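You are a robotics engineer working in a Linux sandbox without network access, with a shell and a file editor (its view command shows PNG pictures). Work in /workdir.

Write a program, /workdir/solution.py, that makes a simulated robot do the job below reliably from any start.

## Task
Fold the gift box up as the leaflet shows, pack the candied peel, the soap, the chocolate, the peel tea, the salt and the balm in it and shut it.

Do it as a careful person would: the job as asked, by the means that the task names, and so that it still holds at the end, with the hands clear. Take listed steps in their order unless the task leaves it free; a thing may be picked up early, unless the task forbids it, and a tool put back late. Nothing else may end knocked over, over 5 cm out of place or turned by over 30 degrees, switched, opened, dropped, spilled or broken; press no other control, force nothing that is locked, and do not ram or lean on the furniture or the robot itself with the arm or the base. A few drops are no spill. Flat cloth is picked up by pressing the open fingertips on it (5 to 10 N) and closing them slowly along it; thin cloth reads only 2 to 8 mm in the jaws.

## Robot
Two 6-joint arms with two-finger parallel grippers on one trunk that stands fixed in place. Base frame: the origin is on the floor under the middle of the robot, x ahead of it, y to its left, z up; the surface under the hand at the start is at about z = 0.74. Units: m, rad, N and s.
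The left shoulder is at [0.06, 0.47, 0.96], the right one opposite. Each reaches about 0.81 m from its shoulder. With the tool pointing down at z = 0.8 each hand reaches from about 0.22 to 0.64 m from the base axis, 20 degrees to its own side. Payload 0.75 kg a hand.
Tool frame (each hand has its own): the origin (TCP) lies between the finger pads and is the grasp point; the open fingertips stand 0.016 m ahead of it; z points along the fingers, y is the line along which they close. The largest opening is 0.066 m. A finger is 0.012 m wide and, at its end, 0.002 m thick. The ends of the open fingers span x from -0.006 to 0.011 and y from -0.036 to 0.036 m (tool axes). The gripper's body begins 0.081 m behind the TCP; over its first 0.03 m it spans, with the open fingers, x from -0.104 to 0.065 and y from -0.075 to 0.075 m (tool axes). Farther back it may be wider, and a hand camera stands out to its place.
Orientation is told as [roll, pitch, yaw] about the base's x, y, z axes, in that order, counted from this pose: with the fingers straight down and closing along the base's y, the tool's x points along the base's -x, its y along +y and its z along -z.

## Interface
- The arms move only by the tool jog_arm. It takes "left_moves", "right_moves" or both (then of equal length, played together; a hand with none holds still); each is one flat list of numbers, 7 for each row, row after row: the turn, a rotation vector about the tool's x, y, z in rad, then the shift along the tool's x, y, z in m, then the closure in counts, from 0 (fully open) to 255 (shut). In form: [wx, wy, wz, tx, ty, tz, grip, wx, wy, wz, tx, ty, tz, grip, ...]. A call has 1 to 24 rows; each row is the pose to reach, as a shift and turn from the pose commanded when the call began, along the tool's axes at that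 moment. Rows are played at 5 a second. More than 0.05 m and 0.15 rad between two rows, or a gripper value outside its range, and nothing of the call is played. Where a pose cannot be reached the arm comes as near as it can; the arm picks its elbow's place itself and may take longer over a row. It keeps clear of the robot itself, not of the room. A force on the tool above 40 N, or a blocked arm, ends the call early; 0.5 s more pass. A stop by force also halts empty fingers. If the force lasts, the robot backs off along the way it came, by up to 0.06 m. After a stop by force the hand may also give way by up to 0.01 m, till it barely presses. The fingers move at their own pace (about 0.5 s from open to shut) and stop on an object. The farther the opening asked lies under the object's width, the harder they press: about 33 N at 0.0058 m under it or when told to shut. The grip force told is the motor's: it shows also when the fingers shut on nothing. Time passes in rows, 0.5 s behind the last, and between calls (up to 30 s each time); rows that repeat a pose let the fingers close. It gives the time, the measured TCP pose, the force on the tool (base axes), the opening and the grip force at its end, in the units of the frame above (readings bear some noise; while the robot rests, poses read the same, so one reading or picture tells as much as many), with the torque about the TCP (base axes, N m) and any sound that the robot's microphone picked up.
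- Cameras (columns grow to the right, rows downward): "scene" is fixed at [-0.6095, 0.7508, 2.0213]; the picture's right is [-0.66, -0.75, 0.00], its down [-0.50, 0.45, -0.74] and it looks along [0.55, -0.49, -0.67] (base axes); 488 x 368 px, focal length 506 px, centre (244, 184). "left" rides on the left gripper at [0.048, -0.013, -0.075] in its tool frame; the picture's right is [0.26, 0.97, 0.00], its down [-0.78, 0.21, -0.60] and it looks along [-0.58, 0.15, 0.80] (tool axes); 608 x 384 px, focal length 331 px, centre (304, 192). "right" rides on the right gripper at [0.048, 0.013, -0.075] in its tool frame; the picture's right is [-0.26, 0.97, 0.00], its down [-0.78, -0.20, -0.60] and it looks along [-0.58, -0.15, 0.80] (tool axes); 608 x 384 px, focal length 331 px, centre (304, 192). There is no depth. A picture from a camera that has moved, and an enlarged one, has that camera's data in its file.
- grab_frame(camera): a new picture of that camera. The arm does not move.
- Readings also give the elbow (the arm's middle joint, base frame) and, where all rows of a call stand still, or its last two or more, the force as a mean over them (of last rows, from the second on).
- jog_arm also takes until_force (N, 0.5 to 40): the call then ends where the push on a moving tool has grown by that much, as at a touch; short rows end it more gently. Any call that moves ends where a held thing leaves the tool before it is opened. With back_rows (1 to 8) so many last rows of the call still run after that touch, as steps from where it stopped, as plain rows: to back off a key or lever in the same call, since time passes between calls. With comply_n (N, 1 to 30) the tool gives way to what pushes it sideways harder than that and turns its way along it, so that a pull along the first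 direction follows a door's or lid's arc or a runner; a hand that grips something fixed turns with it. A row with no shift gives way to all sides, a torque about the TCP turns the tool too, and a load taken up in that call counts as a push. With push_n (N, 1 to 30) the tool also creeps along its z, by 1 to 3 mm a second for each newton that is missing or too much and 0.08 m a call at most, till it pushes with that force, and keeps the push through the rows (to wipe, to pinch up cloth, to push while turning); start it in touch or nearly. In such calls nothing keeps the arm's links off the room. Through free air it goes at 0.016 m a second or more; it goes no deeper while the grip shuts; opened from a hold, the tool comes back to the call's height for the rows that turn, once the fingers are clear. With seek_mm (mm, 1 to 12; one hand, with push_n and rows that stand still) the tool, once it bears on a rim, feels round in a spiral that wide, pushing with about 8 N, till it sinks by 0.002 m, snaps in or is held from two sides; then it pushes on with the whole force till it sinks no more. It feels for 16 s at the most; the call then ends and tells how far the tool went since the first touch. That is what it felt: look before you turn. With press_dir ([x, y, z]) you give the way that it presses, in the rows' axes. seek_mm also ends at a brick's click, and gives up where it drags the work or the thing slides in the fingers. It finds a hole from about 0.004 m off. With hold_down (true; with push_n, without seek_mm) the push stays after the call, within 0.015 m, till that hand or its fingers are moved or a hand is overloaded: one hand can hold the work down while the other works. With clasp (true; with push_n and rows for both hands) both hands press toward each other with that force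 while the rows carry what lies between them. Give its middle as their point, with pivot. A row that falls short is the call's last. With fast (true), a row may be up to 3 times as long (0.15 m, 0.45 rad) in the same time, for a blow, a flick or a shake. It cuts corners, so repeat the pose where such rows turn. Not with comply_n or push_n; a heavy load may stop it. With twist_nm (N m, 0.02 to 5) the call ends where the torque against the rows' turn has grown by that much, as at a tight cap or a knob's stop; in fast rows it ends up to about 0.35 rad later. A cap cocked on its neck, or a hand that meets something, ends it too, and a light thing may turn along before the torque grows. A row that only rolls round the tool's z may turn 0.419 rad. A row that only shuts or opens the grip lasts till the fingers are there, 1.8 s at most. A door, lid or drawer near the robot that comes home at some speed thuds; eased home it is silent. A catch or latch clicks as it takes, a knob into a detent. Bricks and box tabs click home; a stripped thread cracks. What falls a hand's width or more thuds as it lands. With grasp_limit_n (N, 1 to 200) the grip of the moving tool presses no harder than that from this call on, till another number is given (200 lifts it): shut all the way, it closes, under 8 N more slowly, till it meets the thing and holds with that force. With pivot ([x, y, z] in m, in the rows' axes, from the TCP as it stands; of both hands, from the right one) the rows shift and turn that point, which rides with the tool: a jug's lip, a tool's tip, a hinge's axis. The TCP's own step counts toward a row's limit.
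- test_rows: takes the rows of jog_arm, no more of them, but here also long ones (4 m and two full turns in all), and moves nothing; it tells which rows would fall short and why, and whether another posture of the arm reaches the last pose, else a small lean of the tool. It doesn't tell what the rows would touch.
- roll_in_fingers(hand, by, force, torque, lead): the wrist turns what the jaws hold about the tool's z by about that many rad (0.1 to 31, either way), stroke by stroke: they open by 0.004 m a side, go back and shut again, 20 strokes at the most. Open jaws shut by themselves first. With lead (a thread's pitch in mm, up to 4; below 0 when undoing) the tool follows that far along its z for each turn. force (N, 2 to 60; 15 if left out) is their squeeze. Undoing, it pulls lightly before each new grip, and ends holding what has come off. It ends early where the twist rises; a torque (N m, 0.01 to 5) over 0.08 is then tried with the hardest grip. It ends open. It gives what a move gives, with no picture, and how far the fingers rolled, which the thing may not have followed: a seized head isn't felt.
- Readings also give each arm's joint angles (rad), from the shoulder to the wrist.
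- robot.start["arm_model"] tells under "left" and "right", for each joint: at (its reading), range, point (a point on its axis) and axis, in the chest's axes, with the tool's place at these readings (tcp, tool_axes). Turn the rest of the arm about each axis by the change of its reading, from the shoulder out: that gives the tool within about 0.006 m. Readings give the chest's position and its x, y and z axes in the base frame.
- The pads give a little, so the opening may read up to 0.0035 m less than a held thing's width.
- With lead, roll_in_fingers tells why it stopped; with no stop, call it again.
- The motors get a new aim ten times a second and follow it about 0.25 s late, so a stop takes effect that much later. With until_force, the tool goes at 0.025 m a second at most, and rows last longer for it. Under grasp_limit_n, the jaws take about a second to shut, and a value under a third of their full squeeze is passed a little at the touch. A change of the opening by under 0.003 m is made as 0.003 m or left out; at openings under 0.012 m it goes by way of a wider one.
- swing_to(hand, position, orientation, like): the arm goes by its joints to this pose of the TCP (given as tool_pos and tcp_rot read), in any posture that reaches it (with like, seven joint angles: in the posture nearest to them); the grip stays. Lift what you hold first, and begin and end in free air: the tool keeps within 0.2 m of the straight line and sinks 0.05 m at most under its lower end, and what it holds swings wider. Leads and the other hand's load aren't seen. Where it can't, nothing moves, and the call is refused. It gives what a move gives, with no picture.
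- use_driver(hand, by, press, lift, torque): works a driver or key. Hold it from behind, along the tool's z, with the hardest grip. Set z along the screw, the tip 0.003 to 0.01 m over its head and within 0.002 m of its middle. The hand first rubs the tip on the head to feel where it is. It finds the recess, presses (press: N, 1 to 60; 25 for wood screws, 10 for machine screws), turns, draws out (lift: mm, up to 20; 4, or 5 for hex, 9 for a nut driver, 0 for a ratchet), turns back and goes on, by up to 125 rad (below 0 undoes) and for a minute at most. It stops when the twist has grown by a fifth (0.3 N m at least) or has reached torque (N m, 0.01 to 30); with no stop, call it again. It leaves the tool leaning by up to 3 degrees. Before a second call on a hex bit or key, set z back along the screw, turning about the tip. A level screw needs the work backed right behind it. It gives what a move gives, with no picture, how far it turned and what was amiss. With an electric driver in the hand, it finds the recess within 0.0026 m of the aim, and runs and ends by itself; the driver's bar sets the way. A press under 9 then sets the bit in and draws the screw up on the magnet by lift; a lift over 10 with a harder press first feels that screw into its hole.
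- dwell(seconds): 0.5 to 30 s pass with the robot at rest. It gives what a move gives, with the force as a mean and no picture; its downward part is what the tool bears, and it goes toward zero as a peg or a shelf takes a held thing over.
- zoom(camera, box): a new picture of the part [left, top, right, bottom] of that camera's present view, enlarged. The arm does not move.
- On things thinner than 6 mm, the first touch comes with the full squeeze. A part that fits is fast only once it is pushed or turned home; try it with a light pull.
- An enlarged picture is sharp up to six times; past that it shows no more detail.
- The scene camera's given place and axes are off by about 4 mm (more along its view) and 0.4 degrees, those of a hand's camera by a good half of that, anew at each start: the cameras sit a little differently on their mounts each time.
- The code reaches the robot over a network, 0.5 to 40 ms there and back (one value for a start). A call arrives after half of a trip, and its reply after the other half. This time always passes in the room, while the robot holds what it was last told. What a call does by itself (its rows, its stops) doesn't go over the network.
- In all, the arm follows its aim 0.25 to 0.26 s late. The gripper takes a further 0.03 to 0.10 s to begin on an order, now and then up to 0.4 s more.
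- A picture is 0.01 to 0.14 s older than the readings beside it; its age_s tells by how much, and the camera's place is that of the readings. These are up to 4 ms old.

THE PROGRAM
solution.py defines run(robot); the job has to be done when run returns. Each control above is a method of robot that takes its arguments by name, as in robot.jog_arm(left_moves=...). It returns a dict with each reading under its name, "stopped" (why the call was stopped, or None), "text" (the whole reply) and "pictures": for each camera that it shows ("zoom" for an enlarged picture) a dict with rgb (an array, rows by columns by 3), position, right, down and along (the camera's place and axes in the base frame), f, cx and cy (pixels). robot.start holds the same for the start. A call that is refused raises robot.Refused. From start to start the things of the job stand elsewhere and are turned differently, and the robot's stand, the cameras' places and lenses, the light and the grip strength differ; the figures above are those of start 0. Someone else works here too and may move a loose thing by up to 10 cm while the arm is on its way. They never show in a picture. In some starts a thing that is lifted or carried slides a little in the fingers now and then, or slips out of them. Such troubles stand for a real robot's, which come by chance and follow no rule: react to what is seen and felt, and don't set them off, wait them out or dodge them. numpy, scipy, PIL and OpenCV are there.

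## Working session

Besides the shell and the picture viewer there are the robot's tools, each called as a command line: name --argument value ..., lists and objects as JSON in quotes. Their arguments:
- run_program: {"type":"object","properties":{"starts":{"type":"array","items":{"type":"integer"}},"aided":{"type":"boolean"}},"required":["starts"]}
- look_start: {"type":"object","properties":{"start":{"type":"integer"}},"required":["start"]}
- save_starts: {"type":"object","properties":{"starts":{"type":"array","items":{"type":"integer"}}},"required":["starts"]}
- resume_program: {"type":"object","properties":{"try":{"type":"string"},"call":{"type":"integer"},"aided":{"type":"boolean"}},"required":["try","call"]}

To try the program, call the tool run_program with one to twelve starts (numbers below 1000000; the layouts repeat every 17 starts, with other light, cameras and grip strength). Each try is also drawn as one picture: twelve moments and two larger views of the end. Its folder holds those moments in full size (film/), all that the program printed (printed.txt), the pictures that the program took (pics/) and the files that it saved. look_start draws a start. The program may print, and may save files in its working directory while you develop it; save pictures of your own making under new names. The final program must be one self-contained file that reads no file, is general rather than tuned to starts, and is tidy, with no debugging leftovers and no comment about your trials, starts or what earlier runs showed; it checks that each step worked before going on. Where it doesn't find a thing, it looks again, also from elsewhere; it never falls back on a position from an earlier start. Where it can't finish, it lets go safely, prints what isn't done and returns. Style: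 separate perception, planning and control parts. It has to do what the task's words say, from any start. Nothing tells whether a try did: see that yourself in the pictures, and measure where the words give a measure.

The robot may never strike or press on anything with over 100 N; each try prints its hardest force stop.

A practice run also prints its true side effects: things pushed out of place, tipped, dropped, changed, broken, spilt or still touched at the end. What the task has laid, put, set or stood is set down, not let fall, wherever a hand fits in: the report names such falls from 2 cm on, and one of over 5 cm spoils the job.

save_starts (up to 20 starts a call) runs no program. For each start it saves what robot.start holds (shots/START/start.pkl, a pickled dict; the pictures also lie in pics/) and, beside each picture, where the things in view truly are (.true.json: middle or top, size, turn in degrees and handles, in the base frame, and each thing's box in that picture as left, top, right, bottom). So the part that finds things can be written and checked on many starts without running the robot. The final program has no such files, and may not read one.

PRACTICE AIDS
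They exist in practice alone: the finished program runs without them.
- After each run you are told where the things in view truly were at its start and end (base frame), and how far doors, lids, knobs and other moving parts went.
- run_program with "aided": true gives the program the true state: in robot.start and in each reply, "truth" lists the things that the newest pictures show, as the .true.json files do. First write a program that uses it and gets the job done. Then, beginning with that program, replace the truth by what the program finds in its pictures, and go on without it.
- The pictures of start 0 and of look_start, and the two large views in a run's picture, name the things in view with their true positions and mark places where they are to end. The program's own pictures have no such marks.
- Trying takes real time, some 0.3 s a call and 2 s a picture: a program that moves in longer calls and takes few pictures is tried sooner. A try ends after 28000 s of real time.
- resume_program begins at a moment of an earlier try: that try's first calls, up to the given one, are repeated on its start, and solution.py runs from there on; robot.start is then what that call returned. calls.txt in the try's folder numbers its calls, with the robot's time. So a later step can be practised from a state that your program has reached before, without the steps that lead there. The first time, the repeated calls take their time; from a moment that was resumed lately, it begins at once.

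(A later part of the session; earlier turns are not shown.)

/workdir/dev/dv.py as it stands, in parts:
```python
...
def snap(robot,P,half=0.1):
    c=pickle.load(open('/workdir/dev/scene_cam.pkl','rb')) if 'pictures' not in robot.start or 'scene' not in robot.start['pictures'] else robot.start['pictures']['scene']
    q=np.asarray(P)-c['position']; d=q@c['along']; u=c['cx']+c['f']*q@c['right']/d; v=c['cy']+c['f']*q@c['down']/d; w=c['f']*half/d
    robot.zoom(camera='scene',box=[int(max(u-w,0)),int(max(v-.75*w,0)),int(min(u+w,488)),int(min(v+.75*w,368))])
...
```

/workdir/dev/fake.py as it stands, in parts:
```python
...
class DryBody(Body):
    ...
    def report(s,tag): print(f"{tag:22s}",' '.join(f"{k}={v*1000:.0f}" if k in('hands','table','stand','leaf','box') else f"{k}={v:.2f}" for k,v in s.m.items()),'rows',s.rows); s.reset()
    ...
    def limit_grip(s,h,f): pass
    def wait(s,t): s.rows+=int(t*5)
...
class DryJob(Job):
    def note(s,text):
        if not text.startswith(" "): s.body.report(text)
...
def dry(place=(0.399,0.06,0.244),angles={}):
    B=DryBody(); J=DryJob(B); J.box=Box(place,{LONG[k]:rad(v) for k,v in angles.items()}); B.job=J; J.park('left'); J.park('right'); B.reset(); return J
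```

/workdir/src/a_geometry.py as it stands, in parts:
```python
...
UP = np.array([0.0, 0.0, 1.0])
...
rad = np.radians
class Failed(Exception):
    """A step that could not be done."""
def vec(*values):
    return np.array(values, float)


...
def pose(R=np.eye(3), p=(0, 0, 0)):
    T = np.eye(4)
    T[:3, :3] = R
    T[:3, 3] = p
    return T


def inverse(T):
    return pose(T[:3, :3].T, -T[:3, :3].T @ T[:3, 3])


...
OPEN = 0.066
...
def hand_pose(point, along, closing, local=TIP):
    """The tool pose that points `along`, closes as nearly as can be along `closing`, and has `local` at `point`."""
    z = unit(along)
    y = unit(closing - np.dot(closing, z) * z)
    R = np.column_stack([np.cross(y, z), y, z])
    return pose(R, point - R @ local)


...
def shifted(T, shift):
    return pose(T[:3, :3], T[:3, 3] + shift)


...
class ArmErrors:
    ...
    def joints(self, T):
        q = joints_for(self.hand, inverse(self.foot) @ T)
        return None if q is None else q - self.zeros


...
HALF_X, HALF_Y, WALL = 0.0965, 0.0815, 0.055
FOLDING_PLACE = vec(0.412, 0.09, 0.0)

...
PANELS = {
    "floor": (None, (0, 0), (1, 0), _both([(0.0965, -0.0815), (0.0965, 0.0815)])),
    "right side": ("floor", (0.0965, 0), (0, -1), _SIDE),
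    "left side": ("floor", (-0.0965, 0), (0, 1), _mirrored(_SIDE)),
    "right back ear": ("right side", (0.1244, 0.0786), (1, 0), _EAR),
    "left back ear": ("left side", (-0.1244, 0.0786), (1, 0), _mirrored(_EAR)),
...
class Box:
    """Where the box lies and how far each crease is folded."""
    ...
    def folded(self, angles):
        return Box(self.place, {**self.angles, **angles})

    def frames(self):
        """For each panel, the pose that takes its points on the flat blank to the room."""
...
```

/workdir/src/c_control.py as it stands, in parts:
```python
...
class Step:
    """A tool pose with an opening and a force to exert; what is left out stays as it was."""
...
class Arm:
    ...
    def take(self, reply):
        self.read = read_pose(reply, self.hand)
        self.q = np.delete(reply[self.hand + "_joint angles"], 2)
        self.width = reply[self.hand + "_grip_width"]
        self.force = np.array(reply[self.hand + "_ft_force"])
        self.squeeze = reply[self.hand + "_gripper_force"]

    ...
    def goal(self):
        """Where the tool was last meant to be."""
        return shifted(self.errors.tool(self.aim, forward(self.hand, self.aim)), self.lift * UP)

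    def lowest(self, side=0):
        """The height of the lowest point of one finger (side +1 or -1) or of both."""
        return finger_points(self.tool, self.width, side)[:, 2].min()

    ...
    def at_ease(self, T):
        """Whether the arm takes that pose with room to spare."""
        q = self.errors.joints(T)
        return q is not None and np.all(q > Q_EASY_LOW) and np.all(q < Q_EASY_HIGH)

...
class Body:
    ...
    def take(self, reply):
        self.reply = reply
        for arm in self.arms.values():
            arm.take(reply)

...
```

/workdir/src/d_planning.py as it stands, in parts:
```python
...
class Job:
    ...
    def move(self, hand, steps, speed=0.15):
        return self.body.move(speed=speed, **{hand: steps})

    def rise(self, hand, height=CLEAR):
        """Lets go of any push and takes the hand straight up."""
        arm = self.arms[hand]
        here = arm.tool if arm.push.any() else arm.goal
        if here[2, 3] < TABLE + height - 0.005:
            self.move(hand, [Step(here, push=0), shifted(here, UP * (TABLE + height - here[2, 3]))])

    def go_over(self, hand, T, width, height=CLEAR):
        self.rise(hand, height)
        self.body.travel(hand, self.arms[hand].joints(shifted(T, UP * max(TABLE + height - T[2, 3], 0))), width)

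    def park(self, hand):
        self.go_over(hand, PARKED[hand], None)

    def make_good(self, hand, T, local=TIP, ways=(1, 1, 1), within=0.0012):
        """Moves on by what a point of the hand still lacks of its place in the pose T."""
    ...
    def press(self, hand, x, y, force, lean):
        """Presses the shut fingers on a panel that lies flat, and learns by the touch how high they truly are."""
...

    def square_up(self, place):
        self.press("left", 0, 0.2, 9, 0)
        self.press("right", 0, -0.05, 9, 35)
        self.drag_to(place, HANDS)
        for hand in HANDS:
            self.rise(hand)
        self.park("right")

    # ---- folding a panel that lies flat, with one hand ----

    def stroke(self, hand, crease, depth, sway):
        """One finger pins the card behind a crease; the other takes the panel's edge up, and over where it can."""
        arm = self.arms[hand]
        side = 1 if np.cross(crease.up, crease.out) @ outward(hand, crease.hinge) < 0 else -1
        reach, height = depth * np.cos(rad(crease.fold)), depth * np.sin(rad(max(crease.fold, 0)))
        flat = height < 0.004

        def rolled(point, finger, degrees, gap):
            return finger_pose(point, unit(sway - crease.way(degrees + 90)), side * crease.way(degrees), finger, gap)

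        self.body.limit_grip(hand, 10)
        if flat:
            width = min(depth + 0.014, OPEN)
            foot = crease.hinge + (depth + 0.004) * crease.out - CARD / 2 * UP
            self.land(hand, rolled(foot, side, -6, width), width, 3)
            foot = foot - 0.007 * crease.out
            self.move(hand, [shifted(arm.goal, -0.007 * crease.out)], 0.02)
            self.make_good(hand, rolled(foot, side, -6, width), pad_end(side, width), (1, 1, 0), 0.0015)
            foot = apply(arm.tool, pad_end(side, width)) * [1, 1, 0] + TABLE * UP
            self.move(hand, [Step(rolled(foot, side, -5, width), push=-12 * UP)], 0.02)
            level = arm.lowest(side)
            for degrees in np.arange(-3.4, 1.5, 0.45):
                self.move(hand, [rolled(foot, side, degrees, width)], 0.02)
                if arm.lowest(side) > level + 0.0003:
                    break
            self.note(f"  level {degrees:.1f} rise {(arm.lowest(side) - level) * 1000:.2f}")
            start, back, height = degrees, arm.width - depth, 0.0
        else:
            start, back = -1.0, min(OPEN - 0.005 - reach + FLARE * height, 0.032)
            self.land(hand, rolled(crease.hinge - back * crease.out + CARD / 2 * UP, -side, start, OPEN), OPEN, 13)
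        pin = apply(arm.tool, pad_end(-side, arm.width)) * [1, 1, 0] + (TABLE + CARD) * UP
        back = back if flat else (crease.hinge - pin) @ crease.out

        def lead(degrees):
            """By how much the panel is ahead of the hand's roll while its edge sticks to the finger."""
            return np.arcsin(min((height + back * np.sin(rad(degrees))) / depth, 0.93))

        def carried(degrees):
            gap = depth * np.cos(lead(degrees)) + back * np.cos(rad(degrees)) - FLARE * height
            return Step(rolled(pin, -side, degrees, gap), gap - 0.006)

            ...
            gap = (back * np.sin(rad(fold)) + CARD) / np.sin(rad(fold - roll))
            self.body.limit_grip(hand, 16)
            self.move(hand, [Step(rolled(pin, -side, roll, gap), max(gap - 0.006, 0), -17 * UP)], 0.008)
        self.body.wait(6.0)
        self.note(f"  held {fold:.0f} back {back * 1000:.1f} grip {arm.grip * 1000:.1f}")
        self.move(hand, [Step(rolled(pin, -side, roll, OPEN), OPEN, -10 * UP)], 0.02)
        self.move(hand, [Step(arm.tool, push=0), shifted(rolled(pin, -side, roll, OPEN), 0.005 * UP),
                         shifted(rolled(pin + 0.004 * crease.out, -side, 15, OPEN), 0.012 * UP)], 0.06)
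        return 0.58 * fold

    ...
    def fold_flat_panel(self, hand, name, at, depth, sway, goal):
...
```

run_program --starts '[11,3]' --aided true

```text
start 11: the program ran to its end; ended at 413 s after 290 calls; force stops 0; side effects: none; picture: runs/025_start11/film.png
truly, at the start (base frame, m): gift box middle [0.399, 0.06, 0.741], turned 14.0 degrees; candied peel middle [0.353, -0.23, 0.749], turned -71.0 degrees; gift box inside top [0.398, 0.061, 0.743], turned 14.0 degrees; soap middle [0.479, -0.242, 0.749], turned -123.0 degrees; chocolate middle [0.572, -0.156, 0.748], turned -77.0 degrees; peel tea middle [0.299, -0.372, 0.749], turned -97.0 degrees; salt middle [0.419, -0.365, 0.749], turned -114.0 degrees; balm middle [0.607, -0.331, 0.748], turned -76.0 degrees; gift box left side middle [0.278, 0.029, 0.741], turned to 0.0 degrees (shut 90.0, open 0.0); gift box left front ear middle [0.305, -0.075, 0.741], turned to -0.0 degrees (shut 90.0, open 0.0); gift box left back ear middle [0.252, 0.133, 0.741], turned to 0.0 degrees (shut 90.0, open 0.0); gift box front wall middle [0.426, -0.046, 0.741], turned to -0.0 degrees (shut 90.0, open 0.0); gift box wall top middle [0.433, -0.076, 0.741], turned to -0.0 degrees (shut 90.0, open 0.0); gift box back wall middle [0.372, 0.166, 0.741], turned to -0.0 degrees (shut 90.0, open 0.0); gift box inner wall middle [0.441, -0.106, 0.741], turned to -0.0 degrees (shut 90.0, open 0.0); gift box left lid wing middle [0.236, 0.242, 0.741], turned to 0.0 degrees (shut 90.0, open 0.0)
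truly, at the end (base frame, m): gift box middle [0.386, 0.088, 0.742], turned 3.0 degrees; candied peel middle [0.353, -0.23, 0.749], turned -71.0 degrees; gift box inside top [0.386, 0.09, 0.743], turned 3.0 degrees; soap middle [0.479, -0.242, 0.749], turned -123.0 degrees; chocolate middle [0.572, -0.156, 0.748], turned -77.0 degrees; peel tea middle [0.299, -0.372, 0.749], turned -97.0 degrees; salt middle [0.419, -0.365, 0.749], turned -114.0 degrees; gift box back wall middle [0.381, 0.197, 0.741], turned to -0.0 degrees (shut 90.0, open 0.0); gift box right back ear middle [0.483, 0.201, 0.768], turned to -1.0 degrees (shut 90.0, open 0.0); gift box left back ear middle [0.279, 0.19, 0.768], turned to -0.8 degrees (shut 90.0, open 0.0); gift box right side middle [0.488, 0.093, 0.769], turned to 78.6 degrees (shut 90.0, open 0.0); gift box left side middle [0.285, 0.083, 0.769], turned to 79.1 degrees (shut 90.0, open 0.0); gift box lid middle [0.376, 0.301, 0.741], turned to -0.0 degrees (shut 90.0, open 0.0); gift box right lid wing middle [0.489, 0.31, 0.742], turned to 0.0 degrees (shut 90.0, open 0.0); gift box left lid wing middle [0.263, 0.299, 0.742], turned to 0.1 degrees (shut 90.0, open 0.0); gift box front wall middle [0.392, -0.021, 0.742], turned to 0.1 degrees (shut 90.0, open 0.0)
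truly, parts that move: gift box left side turns from 90 (shut) to 0 (open) degrees: 0 at the start, 0 to 137.2 on the way, 79.1 at the end; gift box left front ear turns from 90 (shut) to 0 (open) degrees: -0 at the start, -4.6 to -0 on the way, -0.8 at the end; gift box left back ear turns from 90 (shut) to 0 (open) degrees: 0 at the start, -4.5 to 0.1 on the way, -0.8 at the end; gift box front wall turns from 90 (shut) to 0 (open) degrees: -0 at the start, -0 to 0.1 on the way, 0.1 at the end; gift box wall top turns from 90 (shut) to 0 (open) degrees: -0 at the start, -0 to -0 on the way, -0 at the end; gift box back wall turns from 90 (shut) to 0 (open) degrees: -0 at the start, -0 to -0 on the way, -0 at the end; gift box inner wall turns from 90 (shut) to 0 (open) degrees: -0 at the start, -0 to -0 on the way, -0 at the end; gift box left lid wing turns from 90 (shut) to 0 (open) degrees: 0 at the start, 0 to 0.1 on the way, 0.1 at the end
092, 0.741] y3 t0 LS=99
[159] left side 56: (427.2,88.2,2.5) LS=57 sh=0.94 | box [0.428, 0.09, 0.742] y3 t0 LS=56
[166]   touch: w=52.1 sq=0 F=19 e=[ 1.5  0.1 -0.2] | box [0.427, 0.09, 0.741] y3 t0 LS=63
[168]   rolled: w=32.8 sq=0 F=19 e=[ 0.7 -0.5 -2.6] | box [0.426, 0.09, 0.741] y3 t0 LS=118
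[172]   held 139 back 31.9 grip 17.7: w=18.1 sq=1 F=25 e=[-2.4 -0.2 -2. ] | box [0.426, 0.09, 0.741] y3 t0 LS=137 LBE=-4 LFE=-5
[178] left side 81: (431.7,85.1,2.3) LS=80 sh=0.86 | box [0.432, 0.087, 0.742] y3 t0 LS=80 LBE=-1 LFE=-1
[198]   level -2.0 rise 0.50: w=65.7 sq=0 F=17 e=[-0.4  0.1  0. ] | box [0.424, 0.085, 0.741] y2 t0 
[200]   touch: w=65.3 sq=8 F=15 e=[-0.1 -0.  -0.1] | box [0.424, 0.085, 0.741] y2 t0 
[203]   held 32 back 11.0 grip 58.3: w=58.2 sq=0 F=11 e=[-1.6  1.1 -1.8] | box [0.422, 0.085, 0.741] y2 t0 RS=4 LBE=-1
[209] right side 19: (419.9,82.5,2.1) RS=4 LS=80 sh=0.99 | box [0.42, 0.085, 0.742] y2 t0 RS=4 LS=80 LBE=-1
[225]   level -2.0 rise 0.87: w=65.7 sq=0 F=16 e=[0.9 0.9 0.2] | box [0.413, 0.083, 0.741] y2 t0 RS=4 LBE=-1
[227]   touch: w=62.4 sq=7 F=8 e=[-0.2  0.3  0.1] | box [0.413, 0.083, 0.741] y2 t0 RS=4 LBE=-1
[230]   held 32 back 11.0 grip 58.3: w=59.4 sq=4 F=11 e=[-1.   1.7 -1.7] | box [0.412, 0.083, 0.741] y2 t0 RS=36 LBE=-1
[236] right side 19: (409.9,81.1,1.7) RS=16 LS=80 sh=0.99 | box [0.41, 0.083, 0.742] y2 t0 RS=17 LS=80 LBE=-1
[245]   touch: w=59.4 sq=9 F=17 e=[0.3 0.2 0.1] | box [0.41, 0.083, 0.741] y2 t0 RS=17 LBE=-1
[248]   held 64 back 7.8 grip 49.3: w=49.6 sq=2 F=7 e=[-1.7  3.9 -1.8] | box [0.402, 0.086, 0.741] y2 t0 RS=57 LBE=-1
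[254] right side 37: (400.5,83.0,2.2) RS=29 LS=80 sh=0.96 | box [0.401, 0.085, 0.742] y2 t0 RS=30 LS=79 LBE=-1
[262]   touch: w=53.3 sq=2 F=13 e=[-1.   2.4 -0.1] | box [0.398, 0.088, 0.741] y2 t0 RS=32 LBE=-1
[265]   held 82 back 13.5 grip 43.3: w=42.4 sq=4 F=12 e=[ 1.2  4.7 -2.3] | box [0.391, 0.088, 0.741] y3 t0 RS=74 LBE=-1
[271] right side 48: (389.7,85.2,2.5) RS=39 LS=80 sh=0.97 | box [0.39, 0.087, 0.742] y3 t0 RS=41 LS=79 LBE=-1
[278]   touch: w=55.6 sq=3 F=13 e=[-2.1 -0.2 -0.2] | box [0.391, 0.087, 0.741] y3 t0 RS=47 LBE=-1
[280]   rolled: w=29.6 sq=0 F=16 e=[-1.2  1.6 -2.7] | box [0.39, 0.088, 0.741] y3 t0 RS=112 LBE=-1
[284]   held 139 back 21.5 grip 10.8: w=12.0 sq=5 F=18 e=[ 1.2  1.2 -1.7] | box [0.39, 0.088, 0.741] y3 t0 RS=135 LS=79 RBE=-1 LBE=-1 RFE=-1
[290] right side 81: (385.7,85.6,2.8) RS=79 LS=80 sh=0.99 | box [0.386, 0.088, 0.742] y3 t0 RS=79 LS=79 RBE=-1 LBE=-1
CKPT sides 290

start 3: the program crashed; ended at 263 s after 173 calls; force stops 0; side effects: none; picture: runs/025_start3/film.png
truly, at the start (base frame, m): gift box middle [0.419, 0.076, 0.741], turned -19.0 degrees; candied peel middle [0.336, -0.234, 0.749], turned -115.0 degrees; gift box inside top [0.42, 0.078, 0.743], turned -19.0 degrees; soap middle [0.477, -0.219, 0.749], turned -124.0 degrees; chocolate middle [0.555, -0.181, 0.748], turned -68.0 degrees; peel tea middle [0.368, -0.338, 0.749], turned -103.0 degrees; salt middle [0.475, -0.369, 0.749], turned -107.0 degrees; balm middle [0.556, -0.395, 0.748], turned -84.0 degrees; gift box front wall middle [0.384, -0.027, 0.741], turned to -0.0 degrees (shut 90.0, open 0.0); gift box wall top middle [0.374, -0.056, 0.741], turned to -0.0 degrees (shut 90.0, open 0.0); gift box inner wall middle [0.364, -0.085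, 0.741], turned to -0.0 degrees (shut 90.0, open 0.0); gift box left front ear middle [0.267, 0.015, 0.741], turned to -0.0 degrees (shut 90.0, open 0.0); gift box left side middle [0.302, 0.117, 0.741], turned to 0.0 degrees (shut 90.0, open 0.0); gift box right front ear middle [0.501, -0.066, 0.741], turned to -0.0 degrees (shut 90.0, open 0.0); gift box right side middle [0.537, 0.036, 0.741], turned to 0.0 degrees (shut 90.0, open 0.0); gift box back wall middle [0.455, 0.18, 0.741], turned to -0.0 degrees (shut 90.0, open 0.0)
truly, at the end (base frame, m): gift box middle [0.444, 0.079, 0.742], turned -13.0 degrees; candied peel middle [0.336, -0.234, 0.749], turned -115.0 degrees; gift box inside top [0.444, 0.081, 0.743], turned -13.0 degrees; soap middle [0.477, -0.219, 0.749], turned -124.0 degrees; chocolate middle [0.555, -0.181, 0.748], turned -68.0 degrees; peel tea middle [0.368, -0.338, 0.749], turned -103.0 degrees; salt middle [0.475, -0.369, 0.749], turned -107.0 degrees; balm middle [0.556, -0.395, 0.748], turned -84.0 degrees; gift box left side middle [0.344, 0.101, 0.769], turned to 79.2 degrees (shut 90.0, open 0.0); gift box left back ear middle [0.367, 0.206, 0.768], turned to -1.3 degrees (shut 90.0, open 0.0); gift box back wall middle [0.468, 0.186, 0.742], turned to 0.0 degrees (shut 90.0, open 0.0); gift box left front ear middle [0.32, -0.004, 0.768], turned to -1.2 degrees (shut 90.0, open 0.0); gift box left lid wing middle [0.38, 0.315, 0.742], turned to 0.1 degrees (shut 90.0, open 0.0); gift box front wall middle [0.42, -0.028, 0.742], turned to 0.2 degrees (shut 90.0, open 0.0); gift box lid middle [0.49, 0.287, 0.741], turned to -0.0 degrees (shut 90.0, open 0.0); gift box wall top middle [0.413, -0.058, 0.742], turned to 0.0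 degrees (shut 90.0, open 0.0)
truly, parts that move: gift box front wall turns from 90 (shut) to 0 (open) degrees: -0 at the start, -0 to 0.2 on the way, 0.2 at the end; gift box wall top turns from 90 (shut) to 0 (open) degrees: -0 at the start, -0 to -0 on the way, 0 at the end; gift box inner wall turns from 90 (shut) to 0 (open) degrees: -0 at the start, -0 to -0 on the way, -0 at the end; gift box left front ear turns from 90 (shut) to 0 (open) degrees: -0 at the start, -1.8 to -0 on the way, -1.2 at the end; gift box left side turns from 90 (shut) to 0 (open) degrees: 0 at the start, 0 to 135.3 on the way, 79.2 at the end; gift box right front ear turns from 90 (shut) to 0 (open) degrees: -0 at the start, -0 to -0 on the way, 0 at the end; gift box right side turns from 90 (shut) to 0 (open) degrees: 0 at the start, 0 to 0 on the way, 0 at the end; gift box back wall turns from 90 (shut) to 0 (open) degrees: -0 at the start, -0 to 0.1 on the way, 0 at the end
9 -0.1 -1.6] | box [0.426, 0.087, 0.741] y-13 t0 LS=36
[120] left side 19: (428.8,86.9,-13.0) LS=18 sh=0.98 | box [0.427, 0.087, 0.742] y-13 t0 LS=16
[127]   touch: w=59.3 sq=9 F=18 e=[-0.2  0.2 -0.7] | box [0.426, 0.087, 0.741] y-13 t0 LS=16
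[130]   held 68 back 10.1 grip 49.0: w=49.5 sq=5 F=22 e=[-3.6 -0.1 -2.1] | box [0.428, 0.086, 0.741] y-13 t0 LS=61
[136] left side 39: (434.8,83.6,-12.8) LS=34 sh=0.99 | box [0.432, 0.084, 0.742] y-13 t0 LS=33
[144]   touch: w=56.8 sq=4 F=15 e=[ 2.  -0.7 -0.6] | box [0.432, 0.084, 0.741] y-13 t0 LS=41
[147]   held 96 back 20.2 grip 38.1: w=37.1 sq=0 F=18 e=[-0.  -0.4 -2.6] | box [0.432, 0.084, 0.741] y-13 t0 LS=100
[153] left side 56: (438.8,81.5,-12.8) LS=59 sh=0.97 | box [0.437, 0.082, 0.742] y-13 t0 LS=57
[160]   touch: w=50.7 sq=1 F=16 e=[ 1.5 -0.1 -0.4] | box [0.436, 0.082, 0.741] y-13 t0 LS=62
[162]   rolled: w=31.6 sq=0 F=17 e=[ 1.  -0.7 -2.6] | box [0.436, 0.082, 0.741] y-13 t0 LS=118
[166]   held 139 back 31.4 grip 17.4: w=16.5 sq=3 F=19 e=[-2.5  0.  -2.5] | box [0.436, 0.082, 0.741] y-13 t0 LS=135 LBE=-2 LFE=-2
[172] left side 81: (445.5,77.8,-12.7) LS=79 sh=0.79 | box [0.444, 0.079, 0.742] y-13 t0 LS=79 LBE=-1 LFE=-1
Traceback (most recent call last):
  File "solution.py", line 10, in run
    J.fold_flat_panel('left','right side',0.06,0.0547,J.box.way(0,-0.15),75)
    ~~~~~~~~~~~~~~~~~^^^^^^^^^^^^^^^^^^^^^^^^^^^^^^^^^^^^^^^^^^^^^^^^^^^^^^^
  File "/workdir/src/d_planning.py", line 212, in fold_flat_panel
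    rest = self.stroke(hand, crease, depth, sway)
  File "/workdir/src/d_planning.py", line 150, in stroke
    self.land(hand, rolled(foot, side, -6, width), width, 3)
    ~~~~~~~~~^^^^^^^^^^^^^^^^^^^^^^^^^^^^^^^^^^^^^^^^^^^^^^^
  File "/workdir/src/d_planning.py", line 199, in land
    self.go_over(hand, T, width)
    ~~~~~~~~~~~~^^^^^^^^^^^^^^^^
  File "/workdir/src/d_planning.py", line 44, in go_over
    self.body.travel(hand, self.arms[hand].joints(shifted(T, UP * max(TABLE + height - T[2, 3], 0))), width)
                           ~~~~~~~~~~~~~~~~~~~~~~^^^^^^^^^^^^^^^^^^^^^^^^^^^^^^^^^^^^^^^^^^^^^^^^^^^
  File "/workdir/src/c_control.py", line 99, in joints
    raise Failed(f"the {self.hand} hand cannot reach {np.round(T[:3, 3], 3)}")
load.Failed: the left hand cannot reach [0.6 0.1 0.9]
```

```bash
cd /workdir && head -22 runs/025_start11/printed.txt | cut -c1-170; echo; head -9 runs/025_start3/printed.txt | cut -c1-170
```

```text
[50] cal: (398.4,57.3,14.1)  sh=0.00 | box [0.399, 0.06, 0.741] y14 t0 
CKPT cal 50
lift [np.float64(1.6), np.float64(1.8)]
[69] squared: (412.4,91.0,2.6)  sh=1.00 | box [0.413, 0.093, 0.742] y3 t0 
CKPT sq 69
[82]   level -3.4 rise 0.47: w=65.7 sq=0 F=17 e=[-0.7  0.5 -0.6] | box [0.413, 0.093, 0.742] y3 t0 
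[84]   touch: w=61.1 sq=0 F=19 e=[-1.9 -0.1  0.3] | box [0.413, 0.093, 0.742] y3 t0 
[87]   held 32 back 11.0 grip 58.3: w=59.2 sq=0 F=19 e=[-2.  -0.6 -1.5] | box [0.413, 0.093, 0.741] y3 t0 
[93] left side 19: (412.7,90.8,2.5) LS=-1 sh=0.99 | box [0.413, 0.093, 0.742] y3 t0 
[112]   level -2.0 rise 0.78: w=65.5 sq=0 F=22 e=[-1.1  0.2 -0.1] | box [0.419, 0.093, 0.741] y3 t0 
[114]   touch: w=63.8 sq=9 F=14 e=[ 0.6 -0.  -0.3] | box [0.419, 0.093, 0.741] y3 t0 
[117]   held 32 back 10.8 grip 58.1: w=60.5 sq=4 F=16 e=[ 0.2 -0.3 -1.2] | box [0.419, 0.093, 0.741] y3 t0 LS=33
[123] left side 19: (418.8,91.0,2.6) LS=15 sh=0.99 | box [0.419, 0.093, 0.742] y3 t0 LS=15
[134]   touch: w=60.5 sq=10 F=20 e=[-0.5  0.1 -0.3] | box [0.419, 0.093, 0.741] y3 t0 LS=15
[137]   held 64 back 9.4 grip 50.1: w=51.4 sq=5 F=21 e=[-2.5 -1.  -1.5] | box [0.421, 0.093, 0.741] y3 t0 LS=61
[143] left side 37: (422.0,89.7,2.7) LS=35 sh=0.99 | box [0.423, 0.092, 0.742] y3 t0 LS=33
[150]   touch: w=61.5 sq=8 F=21 e=[-0.9  0.1 -0.4] | box [0.425, 0.092, 0.741] y3 t0 LS=28
[153]   held 96 back 18.9 grip 37.1: w=36.1 sq=1 F=15 e=[ 0.8 -0.7 -2.3] | box [0.425, 0.092, 0.741] y3 t0 LS=99
[159] left side 56: (427.2,88.2,2.5) LS=57 sh=0.94 | box [0.428, 0.09, 0.742] y3 t0 LS=56
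[166]   touch: w=52.1 sq=0 F=19 e=[ 1.5  0.1 -0.2] | box [0.427, 0.09, 0.741] y3 t0 LS=63
[168]   rolled: w=32.8 sq=0 F=19 e=[ 0.7 -0.5 -2.6] | box [0.426, 0.09, 0.741] y3 t0 LS=118
[172]   held 139 back 31.9 grip 17.7: w=18.1 sq=1 F=25 e=[-2.4 -0.2 -2. ] | box [0.426, 0.09, 0.741] y3 t0 LS=137 LBE=-4 LFE=-5

[50] cal: (422.2,75.5,-19.3)  sh=0.00 | box [0.419, 0.076, 0.741] y-19 t0 
CKPT cal 50
lift [np.float64(0.8), np.float64(2.3)]
[66] squared: (420.6,87.8,-13.0)  sh=1.00 | box [0.418, 0.089, 0.742] y-13 t0 
CKPT sq 66
[82]   level -2.0 rise 0.60: w=65.5 sq=0 F=21 e=[-0.5  0.6 -0.5] | box [0.421, 0.088, 0.741] y-13 t0 
[84]   touch: w=64.9 sq=8 F=13 e=[ 0.2  0.2 -0.6] | box [0.421, 0.088, 0.741] y-13 t0 
[87]   held 32 back 10.8 grip 58.1: w=56.8 sq=0 F=13 e=[ 2.2 -0.9 -2.3] | box [0.421, 0.088, 0.741] y-13 t0 LS=3
   cheat left side 10 2.9
```

```bash
cd /workdir
python3 - <<'E'
p='/workdir/src/a_geometry.py'; s=open(p).read()
s=s.replace("FOLDING_PLACE = vec(0.412, 0.09, 0.0)","FOLDING_PLACE = vec(0.39, 0.19, 0.0)")
s+='''

def rest_after(degrees):
    """The fold that a crease keeps once it was held at that angle."""
    return 0.62 * (degrees - 8.5)


class Grip:
    """A hold on a panel by its faces: at a point of the flat blank, with the fingers pointing `along` it."""

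    def __init__(self, name, point, along, side):
        self.name, self.local = name, hand_pose(vec(*point), vec(*along, 0), side * UP)

    def on(self, box):
        return box.frames()[self.name] @ self.local
'''
open(p,'w').write(s)

p='/workdir/src/d_planning.py'; s=open(p).read()
a=s.index("    def square_up(self"); b=s.index("    # ---- folding a panel that lies flat")
s=s[:a]+'''    def take(self, hand, name, point, along, states, force=15):
        """Grips a standing panel so that the hand can follow it through those states of the box."""
        arm = self.arms[hand]
        grips = [Grip(name, point, along, side) for side in (1, -1)]
        grips = [grip for grip in grips if all(arm.at_ease(grip.on(box)) for box in states)]
        if not grips:
            raise Failed(f"the {hand} hand cannot reach the {name}")
        grip = min(grips, key=lambda grip: max(abs(arm.joints(grip.on(box))[5]) for box in states))
        T = pose(grip.on(states[0])[:3, :3], grip.on(self.box)[:3, 3])
        above = shifted(T, -0.035 * T[:3, 2])
        self.go_over(hand, above, 0.03)
        self.move(hand, [above])
        self.make_good(hand, above, within=0.002)
        self.body.limit_grip(hand, force)
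        self.move(hand, [shifted(arm.goal, 0.035 * T[:3, 2])], 0.06)
        self.make_good(hand, T, within=0.002)
        self.move(hand, [Step(width=0)] * 6)
        self.note("  gripped")
        return grip

    def let_go(self, hand, width=0.026):
        arm = self.arms[hand]
        self.move(hand, [arm.tool] + [Step(width=width)] * 2, 0.05)
        self.move(hand, [shifted(arm.goal, -0.04 * arm.goal[:3, 2])], 0.08)

    def carry(self, hand, name, point, along, place):
        """Takes the box to that place by a standing wall."""
        arm, start = self.arms[hand], self.box.place
        way = [Box(start + t * (place - start), self.box.angles) for t in np.linspace(0, 1, 5)]
        self.take(hand, name, point, along, way)
        held = inverse(self.box.frame) @ arm.tool
        self.move(hand, [shifted(box.frame @ held, 0.004 * UP) for box in way] + [way[-1].frame @ held], 0.07)
        self.box = way[-1]
        self.make_good(hand, self.box.frame @ held, within=0.002)
        self.let_go(hand)

    def fold_ear(self, hand, name, end=136):
        """Grips an ear, turns it well past square, holds it there and brings it back to where it rests."""
        wall, (x, y), _, _ = PANELS[name]
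        across, along = np.sign(x), np.sign(y)

        def states(*degrees):
            return [self.box.folded({wall: rad(87), name: rad(a)}) for a in np.linspace(*degrees, 8)]

        there, back = states(np.degrees(self.box.angles[name]), end), states(end, rest_after(end) - 4)
        grip = self.take(hand, name, (across * 0.129, along * 0.110, 0), (-across, 0), there, 20)
        self.move(hand, [grip.on(box) for box in there], 0.05)
        self.make_good(hand, grip.on(there[-1]))
        self.body.wait(6.0)
        self.note("  turned")
        self.box = self.box.folded({name: back[-1].angles[name]})
        self.move(hand, [grip.on(box) for box in back], 0.05)
        self.let_go(hand)

'''+s[b:]
s=s.replace("self.body.limit_grip(hand, 10)\n","self.body.limit_grip(hand, 5 if flat else 8)\n")
s=s.replace("push=-12 * UP)], 0.02)","push=-15 * UP)], 0.02)")
s=s.replace("for degrees in np.arange(-3.4, 1.5, 0.45):","for degrees in np.arange(-3.0, 1.5, 0.35):")
s=s.replace("if arm.lowest(side) > level + 0.0003:","if arm.lowest(side) > max(level + 0.0003, arm.lowest(-side) - 0.0033):")
s=s.replace("OPEN), OPEN, 13)","OPEN), OPEN, 15)")
s=s.replace("return Step(rolled(pin, -side, degrees, gap), gap - 0.006)","return Step(rolled(pin, -side, degrees, gap), gap - (0.010 if flat else 0.007))")
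s=s.replace("return 0.58 * fold","return rest_after(fold)")
open(p,'w').write(s)
E
cat > dev/t1.py <<'E'
import sys; sys.path.insert(0,'/workdir/dev')
from fake import *
Z=np.zeros(3)
for pl in ((0.39,0.02,0.6),(0.39,0.02,-0.6),(0.46,0.02,0.6),(0.39,0.05,0.)):
    J=dry(pl); J.note=lambda t:None
    J.fold_flat_panel('left','left side',0.04,0.0547,Z,75); J.body.report('LS')
    J.carry('left','left side',(-0.129,0.05,0),(1,0),FOLDING_PLACE); J.body.report('carry')
J=dry(FOLDING_PLACE,dict(LS=79))
J.fold_flat_panel('left','right side',0.03,0.0547,Z,75)
J.box=Box([0.37,0.19,0],J.box.angles)
J.press('right',-0.06,-0.175,14,38); J.note('hold')
for n in ('left back ear','right back ear','right front ear'): J.fold_ear('left',n); J.note(n)
J.rise('left'); J.press('right',0.07,-0.175,14,38); J.note('hold')
J.fold_ear('left','left front ear'); J.note('lfe')
J.park('right')
J.fold_flat_panel('left','wall top',0.0,0.058,Z,25)
E
python3 dev/t1.py
```

```text
LS                     hands=218 table=34 stand=-3 leaf=175 box=34 bend=0.90 q1=0.97 q5=0.53 q4=1.03 q3=0.79 rows 354
carry                  hands=228 table=108 stand=20 leaf=310 box=59 bend=0.98 q1=0.81 q5=0.52 q4=0.51 q3=0.25 rows 396Traceback (most recent call last):
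  File "/workdir/dev/t1.py", line 6, in <module>
    J.fold_flat_panel('left','left side',0.04,0.0547,Z,75); J.body.report('LS')
    ~~~~~~~~~~~~~~~~~^^^^^^^^^^^^^^^^^^^^^^^^^^^^^^^^^^^^^
  File "/workdir/src/d_planning.py", line 258, in fold_flat_panel
    rest = self.stroke(hand, crease, depth, sway)
  File "/workdir/src/d_planning.py", line 226, in stroke
    self.move(hand, [carried(a) for a in np.linspace(start, roll, 7)], 0.035)
    ~~~~~~~~~^^^^^^^^^^^^^^^^^^^^^^^^^^^^^^^^^^^^^^^^^^^^^^^^^^^^^^^^^^^^^^^^
  File "/workdir/src/d_planning.py", line 33, in move
    return self.body.move(speed=speed, **{hand: steps})
           ~~~~~~~~~~~~~~^^^^^^^^^^^^^^^^^^^^^^^^^^^^^^
  File "/workdir/src/c_control.py", line 182, in move
    plan[hand] += [(self.arms[hand].joints(step.tool), step) for step in steps]
                    ~~~~~~~~~~~~~~~~~~~~~~^^^^^^^^^^^
  File "/workdir/src/c_control.py", line 99, in joints
    raise Failed(f"the {self.hand} hand cannot reach {np.round(T[:3, 3], 3)}")
load.Failed: the left hand cannot reach [0.3 0.1 0.8]
```

```bash
cd /workdir && wc -l src/*.py dev/*.py && cat solution.py
```

```text
  331 src/a_geometry.py
  353 src/b_perception.py
  222 src/c_control.py
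  263 src/d_planning.py
   17 dev/an3.py
   32 dev/an_cal.py
   25 dev/an_cal2.py
   13 dev/an_k.py
   24 dev/an_sag.py
   41 dev/an_tip.py
   18 dev/an_top.py
   41 dev/an_views.py
   71 dev/box.py
   72 dev/dv.py
   47 dev/fake.py
   77 dev/fit.py
   37 dev/kin.py
    5 dev/load.py
   15 dev/mont.py
    8 dev/ortho.py
   16 dev/t1.py
   25 dev/t_cal.py
 1753 total
import sys; sys.path.insert(0,'/workdir/dev')
from dv import *
def run(robot):
    robot=Rec(robot); J=DevJob(Body(robot)); J.cheat=True
    J.get_bearings(); J.note('cal'); save('cal',J)
    J.square_up(FOLDING_PLACE); print('lift',[round(a.lift*1000,1) for a in J.arms.values()])
    J.survey('left',0,0.03); J.note('squared'); save('sq',J)
    Z=np.zeros(3)
    J.fold_flat_panel('left','left side',0.04,0.0547,Z,75)
    J.fold_flat_panel('left','right side',0.06,0.0547,J.box.way(0,-0.15),75)
    save('sides',J)
```

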